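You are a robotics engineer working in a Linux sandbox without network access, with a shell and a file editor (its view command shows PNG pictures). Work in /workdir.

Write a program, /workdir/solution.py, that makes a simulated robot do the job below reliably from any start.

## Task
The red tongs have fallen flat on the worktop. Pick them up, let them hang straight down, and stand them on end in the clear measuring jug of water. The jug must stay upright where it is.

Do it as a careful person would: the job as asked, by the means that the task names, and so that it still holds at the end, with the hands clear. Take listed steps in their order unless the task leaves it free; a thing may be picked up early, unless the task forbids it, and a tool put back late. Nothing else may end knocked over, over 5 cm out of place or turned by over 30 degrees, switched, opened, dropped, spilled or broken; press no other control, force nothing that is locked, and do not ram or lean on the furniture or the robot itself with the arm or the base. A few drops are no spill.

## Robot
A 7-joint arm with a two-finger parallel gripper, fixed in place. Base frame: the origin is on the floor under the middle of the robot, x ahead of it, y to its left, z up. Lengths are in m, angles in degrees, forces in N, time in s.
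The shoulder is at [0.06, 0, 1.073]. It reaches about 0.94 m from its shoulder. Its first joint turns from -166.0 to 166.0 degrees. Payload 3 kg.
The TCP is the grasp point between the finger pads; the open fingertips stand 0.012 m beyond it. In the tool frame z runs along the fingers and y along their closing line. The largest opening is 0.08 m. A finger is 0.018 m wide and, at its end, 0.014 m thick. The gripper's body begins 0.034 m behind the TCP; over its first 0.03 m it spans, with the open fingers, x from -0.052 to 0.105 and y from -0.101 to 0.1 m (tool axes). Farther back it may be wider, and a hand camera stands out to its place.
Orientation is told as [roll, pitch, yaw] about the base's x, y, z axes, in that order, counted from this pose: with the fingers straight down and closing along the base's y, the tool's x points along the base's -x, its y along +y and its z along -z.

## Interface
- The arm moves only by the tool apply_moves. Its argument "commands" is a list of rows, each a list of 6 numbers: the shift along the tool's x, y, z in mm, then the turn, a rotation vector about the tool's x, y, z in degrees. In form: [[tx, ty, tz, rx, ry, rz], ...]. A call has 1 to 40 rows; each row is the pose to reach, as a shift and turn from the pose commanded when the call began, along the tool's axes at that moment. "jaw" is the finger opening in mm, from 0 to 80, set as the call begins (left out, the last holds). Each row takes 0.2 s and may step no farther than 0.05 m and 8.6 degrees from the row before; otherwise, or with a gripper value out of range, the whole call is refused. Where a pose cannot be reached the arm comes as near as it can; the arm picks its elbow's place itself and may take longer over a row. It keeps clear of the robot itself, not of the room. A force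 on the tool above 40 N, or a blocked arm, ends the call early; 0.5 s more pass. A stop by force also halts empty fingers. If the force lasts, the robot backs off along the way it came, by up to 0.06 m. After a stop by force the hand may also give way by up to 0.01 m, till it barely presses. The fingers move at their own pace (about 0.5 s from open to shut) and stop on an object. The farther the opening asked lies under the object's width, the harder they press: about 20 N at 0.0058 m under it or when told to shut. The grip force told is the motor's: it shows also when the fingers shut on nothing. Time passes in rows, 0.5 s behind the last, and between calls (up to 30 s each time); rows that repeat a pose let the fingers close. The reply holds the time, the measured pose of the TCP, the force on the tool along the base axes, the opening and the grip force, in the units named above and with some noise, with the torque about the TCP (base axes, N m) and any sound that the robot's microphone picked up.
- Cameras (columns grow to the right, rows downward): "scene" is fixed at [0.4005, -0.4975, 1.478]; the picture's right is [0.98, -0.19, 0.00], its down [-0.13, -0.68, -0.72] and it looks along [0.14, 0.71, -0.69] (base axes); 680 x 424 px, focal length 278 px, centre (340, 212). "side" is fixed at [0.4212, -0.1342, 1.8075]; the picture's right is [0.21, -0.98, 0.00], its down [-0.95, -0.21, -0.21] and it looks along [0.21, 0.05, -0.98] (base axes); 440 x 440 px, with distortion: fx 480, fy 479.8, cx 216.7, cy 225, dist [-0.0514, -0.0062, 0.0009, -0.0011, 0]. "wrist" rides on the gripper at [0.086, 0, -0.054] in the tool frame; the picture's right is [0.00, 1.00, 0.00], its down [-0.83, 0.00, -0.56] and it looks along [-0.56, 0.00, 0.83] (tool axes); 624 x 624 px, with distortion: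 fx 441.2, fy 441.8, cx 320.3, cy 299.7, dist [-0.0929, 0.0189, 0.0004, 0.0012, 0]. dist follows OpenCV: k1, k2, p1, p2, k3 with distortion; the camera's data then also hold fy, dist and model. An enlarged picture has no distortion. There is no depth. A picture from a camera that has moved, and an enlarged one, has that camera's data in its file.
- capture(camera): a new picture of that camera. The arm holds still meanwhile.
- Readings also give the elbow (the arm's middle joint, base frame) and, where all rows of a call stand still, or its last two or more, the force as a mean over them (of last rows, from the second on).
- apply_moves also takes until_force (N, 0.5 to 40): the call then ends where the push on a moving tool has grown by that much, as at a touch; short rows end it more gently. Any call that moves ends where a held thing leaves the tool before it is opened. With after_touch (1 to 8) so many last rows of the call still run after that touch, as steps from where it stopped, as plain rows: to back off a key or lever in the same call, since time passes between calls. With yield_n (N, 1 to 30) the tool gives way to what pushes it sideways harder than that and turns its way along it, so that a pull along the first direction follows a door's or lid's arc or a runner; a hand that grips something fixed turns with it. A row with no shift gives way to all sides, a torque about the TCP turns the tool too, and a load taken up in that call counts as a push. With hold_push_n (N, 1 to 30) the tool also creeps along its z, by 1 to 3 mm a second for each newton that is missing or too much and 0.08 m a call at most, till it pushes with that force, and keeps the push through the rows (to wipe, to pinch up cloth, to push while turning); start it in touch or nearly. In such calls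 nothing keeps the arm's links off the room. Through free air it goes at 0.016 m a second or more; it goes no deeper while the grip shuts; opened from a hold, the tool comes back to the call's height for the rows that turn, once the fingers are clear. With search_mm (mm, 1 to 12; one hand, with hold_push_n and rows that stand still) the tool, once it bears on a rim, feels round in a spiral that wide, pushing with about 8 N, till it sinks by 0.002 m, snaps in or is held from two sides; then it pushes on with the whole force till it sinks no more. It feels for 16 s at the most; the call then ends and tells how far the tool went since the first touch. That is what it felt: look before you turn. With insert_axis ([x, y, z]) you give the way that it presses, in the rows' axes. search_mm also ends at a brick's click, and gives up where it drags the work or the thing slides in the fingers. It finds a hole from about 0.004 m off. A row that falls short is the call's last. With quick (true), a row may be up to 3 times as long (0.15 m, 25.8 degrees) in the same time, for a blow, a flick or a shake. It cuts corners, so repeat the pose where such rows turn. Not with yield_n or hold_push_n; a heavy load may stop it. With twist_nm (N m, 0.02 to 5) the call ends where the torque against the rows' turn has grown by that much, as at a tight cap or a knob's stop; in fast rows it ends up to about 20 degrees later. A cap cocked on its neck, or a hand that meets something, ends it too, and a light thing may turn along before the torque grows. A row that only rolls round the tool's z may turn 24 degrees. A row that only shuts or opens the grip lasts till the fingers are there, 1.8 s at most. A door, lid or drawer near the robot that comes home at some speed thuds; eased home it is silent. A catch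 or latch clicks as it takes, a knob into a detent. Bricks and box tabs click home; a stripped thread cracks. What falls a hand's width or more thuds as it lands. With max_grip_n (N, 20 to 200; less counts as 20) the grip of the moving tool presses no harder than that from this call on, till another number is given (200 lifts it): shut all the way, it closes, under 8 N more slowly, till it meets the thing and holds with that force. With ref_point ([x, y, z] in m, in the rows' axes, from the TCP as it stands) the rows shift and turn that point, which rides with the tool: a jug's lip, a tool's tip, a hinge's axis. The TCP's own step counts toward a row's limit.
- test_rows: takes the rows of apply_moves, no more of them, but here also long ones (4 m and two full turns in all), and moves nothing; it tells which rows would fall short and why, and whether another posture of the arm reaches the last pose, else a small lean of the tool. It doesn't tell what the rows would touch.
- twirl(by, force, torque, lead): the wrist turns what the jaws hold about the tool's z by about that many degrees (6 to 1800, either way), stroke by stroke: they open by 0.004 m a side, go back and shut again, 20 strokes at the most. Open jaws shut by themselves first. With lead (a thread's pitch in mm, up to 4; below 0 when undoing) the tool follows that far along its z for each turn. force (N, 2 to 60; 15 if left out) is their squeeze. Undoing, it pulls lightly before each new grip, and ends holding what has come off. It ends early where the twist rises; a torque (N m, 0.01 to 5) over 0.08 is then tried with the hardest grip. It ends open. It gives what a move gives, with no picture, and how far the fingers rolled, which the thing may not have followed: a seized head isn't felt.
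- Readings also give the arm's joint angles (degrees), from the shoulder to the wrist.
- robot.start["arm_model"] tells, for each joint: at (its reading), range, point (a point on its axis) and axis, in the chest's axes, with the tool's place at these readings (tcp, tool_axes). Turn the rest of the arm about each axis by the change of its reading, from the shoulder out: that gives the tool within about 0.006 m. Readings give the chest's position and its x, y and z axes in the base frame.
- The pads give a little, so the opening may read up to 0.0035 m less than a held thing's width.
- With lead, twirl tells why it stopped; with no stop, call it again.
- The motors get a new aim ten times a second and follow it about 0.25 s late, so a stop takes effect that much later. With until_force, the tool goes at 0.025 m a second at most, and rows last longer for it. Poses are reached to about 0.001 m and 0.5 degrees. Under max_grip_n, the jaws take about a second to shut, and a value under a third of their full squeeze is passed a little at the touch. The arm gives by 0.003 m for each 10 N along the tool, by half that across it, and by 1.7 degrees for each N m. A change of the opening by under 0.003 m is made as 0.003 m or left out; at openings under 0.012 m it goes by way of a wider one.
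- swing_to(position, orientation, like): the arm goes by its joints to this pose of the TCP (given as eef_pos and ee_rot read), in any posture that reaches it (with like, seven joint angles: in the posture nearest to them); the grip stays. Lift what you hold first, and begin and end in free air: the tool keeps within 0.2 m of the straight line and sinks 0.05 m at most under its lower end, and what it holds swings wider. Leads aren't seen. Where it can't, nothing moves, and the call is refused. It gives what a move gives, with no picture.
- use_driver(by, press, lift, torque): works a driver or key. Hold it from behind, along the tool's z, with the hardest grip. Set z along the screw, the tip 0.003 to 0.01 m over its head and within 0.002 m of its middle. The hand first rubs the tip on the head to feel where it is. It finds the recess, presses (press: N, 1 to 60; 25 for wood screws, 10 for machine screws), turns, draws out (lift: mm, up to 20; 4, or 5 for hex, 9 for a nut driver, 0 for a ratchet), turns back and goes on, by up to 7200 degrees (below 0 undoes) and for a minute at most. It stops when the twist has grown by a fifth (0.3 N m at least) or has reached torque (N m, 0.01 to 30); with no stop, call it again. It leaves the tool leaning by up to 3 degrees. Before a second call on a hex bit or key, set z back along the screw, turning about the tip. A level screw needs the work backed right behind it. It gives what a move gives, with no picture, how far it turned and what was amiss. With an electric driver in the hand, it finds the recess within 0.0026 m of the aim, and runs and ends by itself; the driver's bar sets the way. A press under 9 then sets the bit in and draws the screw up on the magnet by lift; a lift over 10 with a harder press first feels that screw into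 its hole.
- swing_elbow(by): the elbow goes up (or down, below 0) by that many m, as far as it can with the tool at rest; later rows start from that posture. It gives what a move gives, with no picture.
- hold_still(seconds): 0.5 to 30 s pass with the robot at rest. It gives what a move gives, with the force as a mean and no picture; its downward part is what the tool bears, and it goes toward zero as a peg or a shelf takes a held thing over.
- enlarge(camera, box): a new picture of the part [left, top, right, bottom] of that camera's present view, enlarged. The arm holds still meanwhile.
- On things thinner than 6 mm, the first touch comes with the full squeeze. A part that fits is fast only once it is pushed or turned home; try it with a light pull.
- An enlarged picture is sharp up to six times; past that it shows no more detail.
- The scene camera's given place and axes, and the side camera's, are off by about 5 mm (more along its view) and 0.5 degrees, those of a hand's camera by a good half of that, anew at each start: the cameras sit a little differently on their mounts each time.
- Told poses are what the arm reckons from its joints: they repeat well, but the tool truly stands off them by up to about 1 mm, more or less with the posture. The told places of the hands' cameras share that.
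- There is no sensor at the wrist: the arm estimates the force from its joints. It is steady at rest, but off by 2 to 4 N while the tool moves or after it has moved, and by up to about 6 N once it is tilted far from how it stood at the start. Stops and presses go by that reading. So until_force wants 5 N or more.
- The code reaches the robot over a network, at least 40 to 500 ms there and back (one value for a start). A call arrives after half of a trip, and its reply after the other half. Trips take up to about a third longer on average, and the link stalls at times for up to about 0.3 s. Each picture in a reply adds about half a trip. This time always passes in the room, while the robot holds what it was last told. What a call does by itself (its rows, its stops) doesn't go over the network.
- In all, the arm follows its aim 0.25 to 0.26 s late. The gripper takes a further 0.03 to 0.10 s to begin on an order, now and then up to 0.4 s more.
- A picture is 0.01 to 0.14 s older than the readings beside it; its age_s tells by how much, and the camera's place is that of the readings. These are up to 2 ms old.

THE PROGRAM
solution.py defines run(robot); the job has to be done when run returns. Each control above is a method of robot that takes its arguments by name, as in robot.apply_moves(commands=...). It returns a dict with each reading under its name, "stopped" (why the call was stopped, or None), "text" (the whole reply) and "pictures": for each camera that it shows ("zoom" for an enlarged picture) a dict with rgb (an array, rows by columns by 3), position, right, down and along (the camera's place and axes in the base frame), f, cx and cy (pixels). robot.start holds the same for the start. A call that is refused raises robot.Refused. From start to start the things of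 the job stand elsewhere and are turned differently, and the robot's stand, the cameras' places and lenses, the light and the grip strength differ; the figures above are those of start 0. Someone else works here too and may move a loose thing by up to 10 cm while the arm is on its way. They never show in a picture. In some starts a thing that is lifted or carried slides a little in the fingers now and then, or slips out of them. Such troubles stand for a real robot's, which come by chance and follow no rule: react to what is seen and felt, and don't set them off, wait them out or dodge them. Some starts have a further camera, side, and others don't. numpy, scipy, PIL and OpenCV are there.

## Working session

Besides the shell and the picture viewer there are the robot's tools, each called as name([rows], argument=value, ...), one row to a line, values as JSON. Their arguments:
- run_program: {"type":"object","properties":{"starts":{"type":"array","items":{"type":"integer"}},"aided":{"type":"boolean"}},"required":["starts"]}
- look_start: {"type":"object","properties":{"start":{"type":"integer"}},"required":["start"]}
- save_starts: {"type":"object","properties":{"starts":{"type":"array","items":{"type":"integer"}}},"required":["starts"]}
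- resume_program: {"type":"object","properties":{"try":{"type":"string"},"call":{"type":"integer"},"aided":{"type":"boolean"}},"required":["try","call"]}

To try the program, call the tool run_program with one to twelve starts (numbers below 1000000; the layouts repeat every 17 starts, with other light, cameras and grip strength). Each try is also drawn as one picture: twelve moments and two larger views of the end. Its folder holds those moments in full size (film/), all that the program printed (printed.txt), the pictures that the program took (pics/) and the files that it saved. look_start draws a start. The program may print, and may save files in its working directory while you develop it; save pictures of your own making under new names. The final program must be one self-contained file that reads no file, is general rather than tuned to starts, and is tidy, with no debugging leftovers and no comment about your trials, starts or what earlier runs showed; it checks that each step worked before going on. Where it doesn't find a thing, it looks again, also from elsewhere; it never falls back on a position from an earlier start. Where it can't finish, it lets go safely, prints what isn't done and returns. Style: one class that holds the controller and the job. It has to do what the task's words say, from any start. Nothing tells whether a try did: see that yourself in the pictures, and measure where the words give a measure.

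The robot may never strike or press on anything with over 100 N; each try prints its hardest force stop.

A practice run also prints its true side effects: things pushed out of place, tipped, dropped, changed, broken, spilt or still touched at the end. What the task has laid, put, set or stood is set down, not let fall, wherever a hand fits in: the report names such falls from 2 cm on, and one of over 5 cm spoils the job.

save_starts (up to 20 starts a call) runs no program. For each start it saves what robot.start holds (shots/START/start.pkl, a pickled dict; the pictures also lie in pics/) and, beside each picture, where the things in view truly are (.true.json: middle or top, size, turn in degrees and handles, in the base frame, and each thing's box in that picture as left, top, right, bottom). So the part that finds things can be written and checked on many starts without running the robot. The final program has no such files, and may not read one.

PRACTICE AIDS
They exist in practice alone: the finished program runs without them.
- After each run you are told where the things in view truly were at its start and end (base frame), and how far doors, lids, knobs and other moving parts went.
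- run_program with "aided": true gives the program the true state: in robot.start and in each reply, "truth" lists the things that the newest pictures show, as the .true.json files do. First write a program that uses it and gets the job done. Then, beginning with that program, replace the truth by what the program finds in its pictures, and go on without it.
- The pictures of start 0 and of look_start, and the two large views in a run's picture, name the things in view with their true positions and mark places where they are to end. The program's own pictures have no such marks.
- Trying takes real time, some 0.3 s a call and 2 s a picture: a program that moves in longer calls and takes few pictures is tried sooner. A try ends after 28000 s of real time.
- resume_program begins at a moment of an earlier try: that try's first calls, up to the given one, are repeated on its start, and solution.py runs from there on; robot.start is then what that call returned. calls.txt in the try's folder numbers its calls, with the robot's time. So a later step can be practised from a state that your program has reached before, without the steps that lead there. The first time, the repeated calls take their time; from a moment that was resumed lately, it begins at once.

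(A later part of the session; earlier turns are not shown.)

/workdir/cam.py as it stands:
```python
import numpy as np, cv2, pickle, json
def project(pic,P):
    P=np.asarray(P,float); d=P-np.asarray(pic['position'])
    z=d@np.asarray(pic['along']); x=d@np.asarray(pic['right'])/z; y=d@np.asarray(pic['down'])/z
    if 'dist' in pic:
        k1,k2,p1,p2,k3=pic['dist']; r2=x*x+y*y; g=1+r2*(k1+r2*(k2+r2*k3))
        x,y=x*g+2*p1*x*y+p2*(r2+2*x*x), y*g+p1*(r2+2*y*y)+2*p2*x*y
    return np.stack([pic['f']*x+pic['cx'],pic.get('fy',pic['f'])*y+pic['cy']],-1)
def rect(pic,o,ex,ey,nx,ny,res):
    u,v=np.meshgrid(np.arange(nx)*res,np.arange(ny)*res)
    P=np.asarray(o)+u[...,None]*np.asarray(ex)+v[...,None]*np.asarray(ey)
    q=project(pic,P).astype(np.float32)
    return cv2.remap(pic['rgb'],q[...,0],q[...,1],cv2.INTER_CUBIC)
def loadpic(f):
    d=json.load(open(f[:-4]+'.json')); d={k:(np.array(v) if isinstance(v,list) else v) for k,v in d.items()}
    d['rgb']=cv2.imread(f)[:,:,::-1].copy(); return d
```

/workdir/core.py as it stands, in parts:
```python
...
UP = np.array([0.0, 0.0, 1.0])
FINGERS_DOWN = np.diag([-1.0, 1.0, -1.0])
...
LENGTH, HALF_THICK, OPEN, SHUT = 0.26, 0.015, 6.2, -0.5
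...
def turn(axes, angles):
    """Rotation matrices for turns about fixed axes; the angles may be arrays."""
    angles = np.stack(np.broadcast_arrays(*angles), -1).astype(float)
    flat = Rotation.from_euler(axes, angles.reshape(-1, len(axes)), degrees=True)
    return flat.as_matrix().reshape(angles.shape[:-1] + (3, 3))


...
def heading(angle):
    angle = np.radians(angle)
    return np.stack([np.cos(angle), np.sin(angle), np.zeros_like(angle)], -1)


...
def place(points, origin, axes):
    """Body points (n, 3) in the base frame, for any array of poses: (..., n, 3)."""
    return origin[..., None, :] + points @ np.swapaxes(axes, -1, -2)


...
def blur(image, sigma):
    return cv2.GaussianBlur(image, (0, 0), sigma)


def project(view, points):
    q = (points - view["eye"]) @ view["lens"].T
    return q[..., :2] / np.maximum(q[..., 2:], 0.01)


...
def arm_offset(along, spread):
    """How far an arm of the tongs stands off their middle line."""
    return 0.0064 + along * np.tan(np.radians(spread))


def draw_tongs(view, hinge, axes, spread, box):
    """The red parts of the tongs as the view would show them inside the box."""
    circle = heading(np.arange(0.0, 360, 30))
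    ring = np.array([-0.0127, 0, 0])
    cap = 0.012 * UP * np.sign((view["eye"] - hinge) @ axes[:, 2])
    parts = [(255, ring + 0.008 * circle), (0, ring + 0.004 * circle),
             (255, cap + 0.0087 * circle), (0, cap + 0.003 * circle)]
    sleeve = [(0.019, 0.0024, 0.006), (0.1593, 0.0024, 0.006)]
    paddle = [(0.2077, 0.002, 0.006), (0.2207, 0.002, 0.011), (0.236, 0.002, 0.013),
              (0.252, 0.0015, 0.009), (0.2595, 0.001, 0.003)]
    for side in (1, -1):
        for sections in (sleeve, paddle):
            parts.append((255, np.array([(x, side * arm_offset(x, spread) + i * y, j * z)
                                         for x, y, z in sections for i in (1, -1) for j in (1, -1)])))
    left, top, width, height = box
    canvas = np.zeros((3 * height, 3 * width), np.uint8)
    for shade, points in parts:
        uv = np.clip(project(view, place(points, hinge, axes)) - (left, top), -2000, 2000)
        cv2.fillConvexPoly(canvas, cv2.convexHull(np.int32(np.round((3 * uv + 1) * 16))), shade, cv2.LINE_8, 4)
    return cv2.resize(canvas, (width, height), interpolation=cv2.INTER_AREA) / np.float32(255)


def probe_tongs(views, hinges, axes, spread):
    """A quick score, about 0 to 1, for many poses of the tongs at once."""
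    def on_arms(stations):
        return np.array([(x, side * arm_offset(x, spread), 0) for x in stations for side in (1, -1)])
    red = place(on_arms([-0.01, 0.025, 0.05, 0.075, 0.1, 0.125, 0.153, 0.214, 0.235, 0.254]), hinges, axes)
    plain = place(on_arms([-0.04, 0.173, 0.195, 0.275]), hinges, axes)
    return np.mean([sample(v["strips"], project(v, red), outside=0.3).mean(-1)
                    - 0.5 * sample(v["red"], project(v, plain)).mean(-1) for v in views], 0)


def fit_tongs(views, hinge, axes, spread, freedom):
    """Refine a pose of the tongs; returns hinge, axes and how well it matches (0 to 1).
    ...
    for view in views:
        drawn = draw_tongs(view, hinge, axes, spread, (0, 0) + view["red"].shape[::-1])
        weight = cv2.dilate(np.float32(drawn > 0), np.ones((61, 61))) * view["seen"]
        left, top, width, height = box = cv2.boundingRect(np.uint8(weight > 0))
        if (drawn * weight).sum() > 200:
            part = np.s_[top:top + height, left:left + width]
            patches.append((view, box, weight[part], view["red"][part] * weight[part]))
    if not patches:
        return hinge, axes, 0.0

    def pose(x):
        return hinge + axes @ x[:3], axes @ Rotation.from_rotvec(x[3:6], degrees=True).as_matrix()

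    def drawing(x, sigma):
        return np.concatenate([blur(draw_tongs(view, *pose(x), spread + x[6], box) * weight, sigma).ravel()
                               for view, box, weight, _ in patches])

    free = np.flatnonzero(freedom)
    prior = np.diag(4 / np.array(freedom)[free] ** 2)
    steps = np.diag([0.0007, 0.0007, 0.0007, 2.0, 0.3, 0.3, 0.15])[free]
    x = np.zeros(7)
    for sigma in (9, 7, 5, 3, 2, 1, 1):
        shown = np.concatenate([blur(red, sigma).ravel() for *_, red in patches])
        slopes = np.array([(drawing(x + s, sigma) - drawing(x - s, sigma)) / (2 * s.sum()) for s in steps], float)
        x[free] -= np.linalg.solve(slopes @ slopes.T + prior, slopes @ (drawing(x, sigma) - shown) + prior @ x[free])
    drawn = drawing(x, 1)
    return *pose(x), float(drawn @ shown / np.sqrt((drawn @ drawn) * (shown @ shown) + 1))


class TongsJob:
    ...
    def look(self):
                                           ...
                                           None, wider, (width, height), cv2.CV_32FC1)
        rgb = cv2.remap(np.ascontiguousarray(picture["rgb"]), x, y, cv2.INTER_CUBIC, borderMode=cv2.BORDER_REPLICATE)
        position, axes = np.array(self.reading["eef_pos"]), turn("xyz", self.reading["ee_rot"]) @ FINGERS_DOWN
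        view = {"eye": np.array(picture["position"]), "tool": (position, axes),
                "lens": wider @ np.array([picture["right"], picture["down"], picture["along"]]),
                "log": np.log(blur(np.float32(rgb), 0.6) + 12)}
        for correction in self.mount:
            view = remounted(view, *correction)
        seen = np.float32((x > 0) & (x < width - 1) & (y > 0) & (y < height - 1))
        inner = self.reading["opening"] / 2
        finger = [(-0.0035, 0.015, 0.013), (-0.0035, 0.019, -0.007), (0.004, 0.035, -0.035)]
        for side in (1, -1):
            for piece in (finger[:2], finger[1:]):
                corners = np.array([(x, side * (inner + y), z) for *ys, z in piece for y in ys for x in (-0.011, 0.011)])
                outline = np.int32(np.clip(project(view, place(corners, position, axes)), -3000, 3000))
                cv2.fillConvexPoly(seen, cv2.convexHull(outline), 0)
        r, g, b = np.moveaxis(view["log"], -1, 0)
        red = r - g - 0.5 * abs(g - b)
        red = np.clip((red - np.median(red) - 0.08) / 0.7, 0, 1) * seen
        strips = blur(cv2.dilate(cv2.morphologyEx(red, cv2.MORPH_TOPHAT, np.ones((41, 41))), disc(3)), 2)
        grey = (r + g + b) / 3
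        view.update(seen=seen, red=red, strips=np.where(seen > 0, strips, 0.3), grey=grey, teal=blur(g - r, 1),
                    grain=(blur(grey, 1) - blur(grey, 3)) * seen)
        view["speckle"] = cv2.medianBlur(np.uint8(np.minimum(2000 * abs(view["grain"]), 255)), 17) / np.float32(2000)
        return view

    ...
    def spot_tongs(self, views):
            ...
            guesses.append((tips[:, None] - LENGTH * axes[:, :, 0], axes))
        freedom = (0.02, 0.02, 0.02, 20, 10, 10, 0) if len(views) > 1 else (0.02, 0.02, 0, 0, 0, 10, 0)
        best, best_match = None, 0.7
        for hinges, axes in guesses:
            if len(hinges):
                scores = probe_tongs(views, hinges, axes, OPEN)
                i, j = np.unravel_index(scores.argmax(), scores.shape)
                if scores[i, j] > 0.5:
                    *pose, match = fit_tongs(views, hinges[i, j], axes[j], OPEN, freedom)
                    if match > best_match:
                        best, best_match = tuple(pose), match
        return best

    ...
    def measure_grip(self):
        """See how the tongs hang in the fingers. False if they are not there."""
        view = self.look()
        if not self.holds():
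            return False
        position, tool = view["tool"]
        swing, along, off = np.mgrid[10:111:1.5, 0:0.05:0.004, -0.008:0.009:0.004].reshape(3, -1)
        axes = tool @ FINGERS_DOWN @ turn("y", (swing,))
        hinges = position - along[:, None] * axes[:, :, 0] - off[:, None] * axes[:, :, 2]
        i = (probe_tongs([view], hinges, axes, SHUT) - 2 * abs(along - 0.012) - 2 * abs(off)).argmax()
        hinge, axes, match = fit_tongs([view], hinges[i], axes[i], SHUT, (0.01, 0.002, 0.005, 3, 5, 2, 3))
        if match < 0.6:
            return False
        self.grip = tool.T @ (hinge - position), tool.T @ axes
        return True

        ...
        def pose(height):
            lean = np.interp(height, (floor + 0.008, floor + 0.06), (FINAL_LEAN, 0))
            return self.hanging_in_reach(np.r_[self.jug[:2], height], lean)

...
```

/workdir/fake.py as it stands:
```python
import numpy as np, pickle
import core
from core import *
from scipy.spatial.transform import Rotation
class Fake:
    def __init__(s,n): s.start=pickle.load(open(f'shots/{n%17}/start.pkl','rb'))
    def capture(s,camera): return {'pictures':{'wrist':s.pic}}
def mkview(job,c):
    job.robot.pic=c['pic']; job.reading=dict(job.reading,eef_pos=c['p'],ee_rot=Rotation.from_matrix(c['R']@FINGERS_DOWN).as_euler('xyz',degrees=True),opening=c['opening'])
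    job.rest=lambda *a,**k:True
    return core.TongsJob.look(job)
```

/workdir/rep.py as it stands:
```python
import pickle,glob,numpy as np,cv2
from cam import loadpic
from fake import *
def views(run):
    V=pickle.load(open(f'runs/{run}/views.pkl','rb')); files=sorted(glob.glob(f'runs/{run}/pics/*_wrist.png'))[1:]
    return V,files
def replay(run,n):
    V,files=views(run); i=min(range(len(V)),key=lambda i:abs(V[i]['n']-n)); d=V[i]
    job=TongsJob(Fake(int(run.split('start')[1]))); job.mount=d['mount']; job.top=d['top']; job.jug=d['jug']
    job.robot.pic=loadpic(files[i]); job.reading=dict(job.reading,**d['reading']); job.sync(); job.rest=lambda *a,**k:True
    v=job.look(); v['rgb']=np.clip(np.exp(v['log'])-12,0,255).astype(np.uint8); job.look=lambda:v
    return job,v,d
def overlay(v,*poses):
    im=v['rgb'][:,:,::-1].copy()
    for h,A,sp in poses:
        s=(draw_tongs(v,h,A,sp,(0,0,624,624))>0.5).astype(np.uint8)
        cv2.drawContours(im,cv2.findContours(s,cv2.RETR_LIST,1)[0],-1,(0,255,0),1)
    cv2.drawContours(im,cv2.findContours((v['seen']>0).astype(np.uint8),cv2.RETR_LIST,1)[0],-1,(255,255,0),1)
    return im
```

View /workdir/v/a.png

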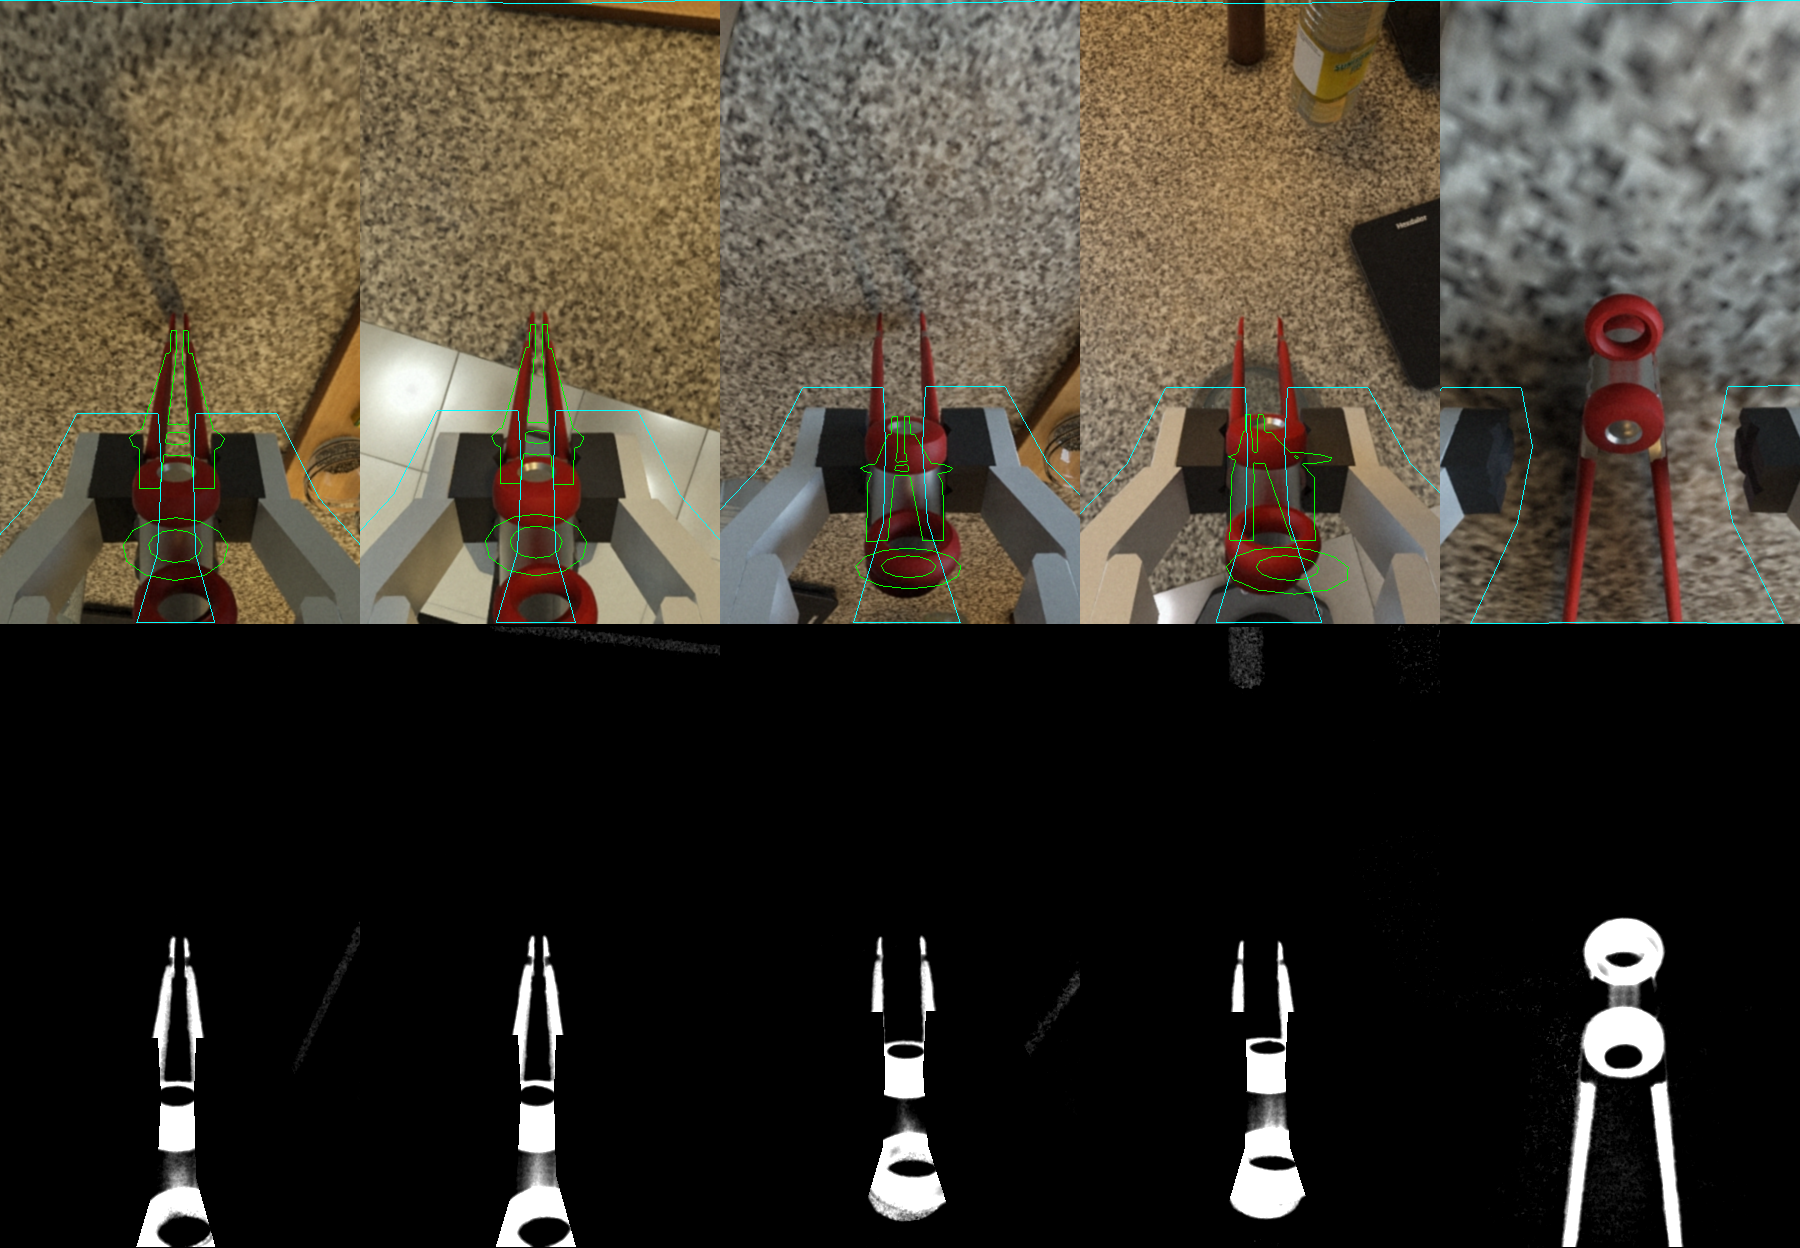

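```bash
cd /workdir && python3 - <<'E'
s=open('core.py').read()
a=s.index('def draw_tongs'); b=s.index('def probe_tongs')
s=s[:a]+'''SH=dict(w0=.0064,s0=.019,s1=.1593,th=.0024,h=.006,s2=.2077,s3=.2595,hp=.013,tp=.002,curl=.001,ring=-.0127,R=.0062,r=.0021,rc=.0087,rc2=.0072,z0=.0095,z1=.013,z2=.015,hole=.0035)
def draw_tongs(view, hinge, axes, spread, box):
    """The red parts of the tongs as the view would show them inside the box."""
    S=SH
    left, top, width, height = box
    canvas = np.zeros((3 * height, 3 * width), np.uint8)

    def pixels(points):
        uv = np.clip(project(view, place(points, hinge, axes)) - (left, top), -2000, 2000)
        return np.int32(np.round((3 * uv + 1) * 16))

    def fill(points, shade=255):
        cv2.fillConvexPoly(canvas, cv2.convexHull(pixels(points)), shade, cv2.LINE_8, 4)

    sleeve = [(S['s0'], S['th'], S['h'],0), (S['s1'], S['th'], S['h'],0)]
    paddle = [(S['s2']+u*(S['s3']-S['s2']), S['tp']*(1-.5*b), S['hp']*hh,b*S['curl']) for u,hh,b in [(0,.45,0),(.25,.85,0),(.55,1,0),(.85,.7,.5),(1,.2,1)]]
    for side in (1, -1):
        for sections in (sleeve, paddle):
            fill(np.array([(x, side * (arm_offset(x, spread)-.0064+S['w0']-c) + i * y, j * z)
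                           for x, y, z, c in sections for i in (1, -1) for j in (1, -1)]))
    circle = heading(np.arange(0.0, 360, 22.5))
    ring = (S['ring'], 0, 0) + S['R'] * circle
    tube = np.linalg.norm(view["lens"][0] - view["lens"][0] @ view["lens"][2] * view["lens"][2]) * 6 * S['r'] / max(0.03, (hinge+axes[:,0]*S['ring'] - view["eye"]) @ view["lens"][2])
    cv2.polylines(canvas, [pixels(ring)], True, 255, max(1, round(tube)), cv2.LINE_8, 4)
    out = UP * np.sign((view["eye"] - hinge) @ axes[:, 2])
    fill(np.concatenate([r * circle + z * out for r, z in ((S['rc'], S['z0']), (S['rc'], S['z1']), (S['rc2'], S['z2']))]))
    fill(S['hole'] * circle + S['z2'] * out, 0)
    return cv2.resize(canvas, (width, height), interpolation=cv2.INTER_AREA) / np.float32(255)


'''+s[b:]
s=s.replace('''        return hinge, axes, 0.0
''','''        return hinge, axes, spread, 0.0
''').replace("return *pose(x), float(drawn","return *pose(x), spread + x[6], float(drawn").replace("*pose, match = fit_tongs","*pose, _, match = fit_tongs").replace("hinge, axes, match = fit_tongs","hinge, axes, _, match = fit_tongs")
s=s.replace("seen = np.float32((x > 0) & (x < width - 1) & (y > 0) & (y < height - 1))","frame = np.float32((x > 0) & (x < width - 1) & (y > 0) & (y < height - 1))\n        seen = frame.copy()").replace("/ 0.7, 0, 1) * seen","/ 0.7, 0, 1)").replace("view.update(seen=seen,","view.update(frame=frame, seen=seen,")
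open('core.py','w').write(s)
E
cat > t7.py <<'E'
from rep import *
import core
SH=core.SH
D=[]
for run,ns in(('015_start7',(33,52,55,58,79,82,85)),('015_start2',(32,51,54,57))):
    for n in ns:
        job,v,d=replay(run,n); t=d['truth']['tongs']; A=turn('z',(t['yaw'],)); h=np.array(t['centre'])-0.1277*A[:,0]-0.0145*A[:,1]
        D.append([v,h,A,OPEN,(.02,.02,.001,0,0,5,0),h])
for run,n,sp,al in(('015_start7',92,-.3,.014),('015_start7',110,-.3,.014),('015_start2',64,2.3,.007),('015_start2',75,2.3,.007)):
    job,v,d=replay(run,n); v['seen']=v['frame']; p,R=v['tool']; A=R@FINGERS_DOWN@turn('y',(60,))
    D.append([v,p-al*A[:,0],A,sp,(.01,.002,.005,3,5,2,3),None])
keys=list(SH)
for it in range(7):
    ms=[]
    for d in D: d[1],d[2],d[3],m=fit_tongs([d[0]],*d[1:5]); ms.append(m)
    B=[cv2.boundingRect((cv2.dilate(draw_tongs(*d[:4],(0,0,624,624)),np.ones((15,15)))>0).astype(np.uint8)) for d in D]
    def res(): return np.concatenate([blur((draw_tongs(*d[:4],b)-d[0]['red'][b[1]:b[1]+b[3],b[0]:b[0]+b[2]])*d[0]['seen'][b[1]:b[1]+b[3],b[0]:b[0]+b[2]],1.5).ravel() for d,b in zip(D,B)])
    r=res(); J=[]
    for k in keys:
        SH[k]+=.0003; a=res(); SH[k]-=.0006; J.append((a-res())/2); SH[k]+=.0003
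    J=np.array(J,float); x=-np.linalg.solve(J@J.T+np.eye(len(keys))*10,J@r)
    for k,xx in zip(keys,x): SH[k]=round(float(SH[k]+xx*.0003),4)
print(r@r,np.round(ms,2),SH)
for d in D:
    if d[5] is not None: print(np.round(d[2].T@(d[1]-d[5])*1000,1),end=' ')
    else:
        p,R=d[0]['tool']; A=R.T@d[2]; h=R.T@(d[1]-p); print('\na',np.degrees(np.arctan2(A[2,0],-A[0,0])).round(1),np.round(-A.T@h*1000,1),round(d[3],1),np.round(d[1]+.26*d[2][:,0],3),end='')
cv2.imwrite('v/a.png',np.hstack([overlay(d[0],d[1:4])[:,170:470] for d in [D[i] for i in (3,6,10,11,13,14)]]))
E
python3 t7.py
```

```text
14659.191 [0.97 0.97 0.97 0.96 0.97 0.94 0.95 0.96 0.96 0.94 0.95 0.96 0.96 0.95
 0.92] {'w0': 0.0064, 's0': 0.0229, 's1': 0.1594, 'th': 0.0019, 'h': 0.0071, 's2': 0.2084, 's3': 0.2595, 'hp': 0.0126, 'tp': 0.0013, 'curl': 0.0003, 'ring': -0.0131, 'R': 0.0061, 'r': 0.0023, 'rc': 0.008, 'rc2': 0.0059, 'z0': 0.0094, 'z1': 0.014, 'z2': 0.0152, 'hole': 0.0036}
[ 3.6 -0.5  2.6] [ 4.6 -1.1  2.9] [ 2.3 -1.5  1.5] [ 2.7 -1.5  1.2] [-1.1 -2.3  3.2] [-0.9 -1.9  1.9] [ 1.  -1.9 -0.7] [0.  1.2 4.6] [-0.8 -0.   4.8] [-1.  -0.5  3.1] [ 0.7 -0.6  0.6] 
a 60.8 [12.  -0.6 -3.7] -0.1 [0.785 0.124 0.909]
a 61.5 [12.5 -0.6 -3.8] -0.1 [0.647 0.187 0.932]
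a 62.4 [11.1 -0.5 -1.2] 2.3 [0.727 0.173 0.905]
a 62.8 [10.7  0.2 -0.2] 1.7 [ 0.789 -0.181  1.08 ]
```

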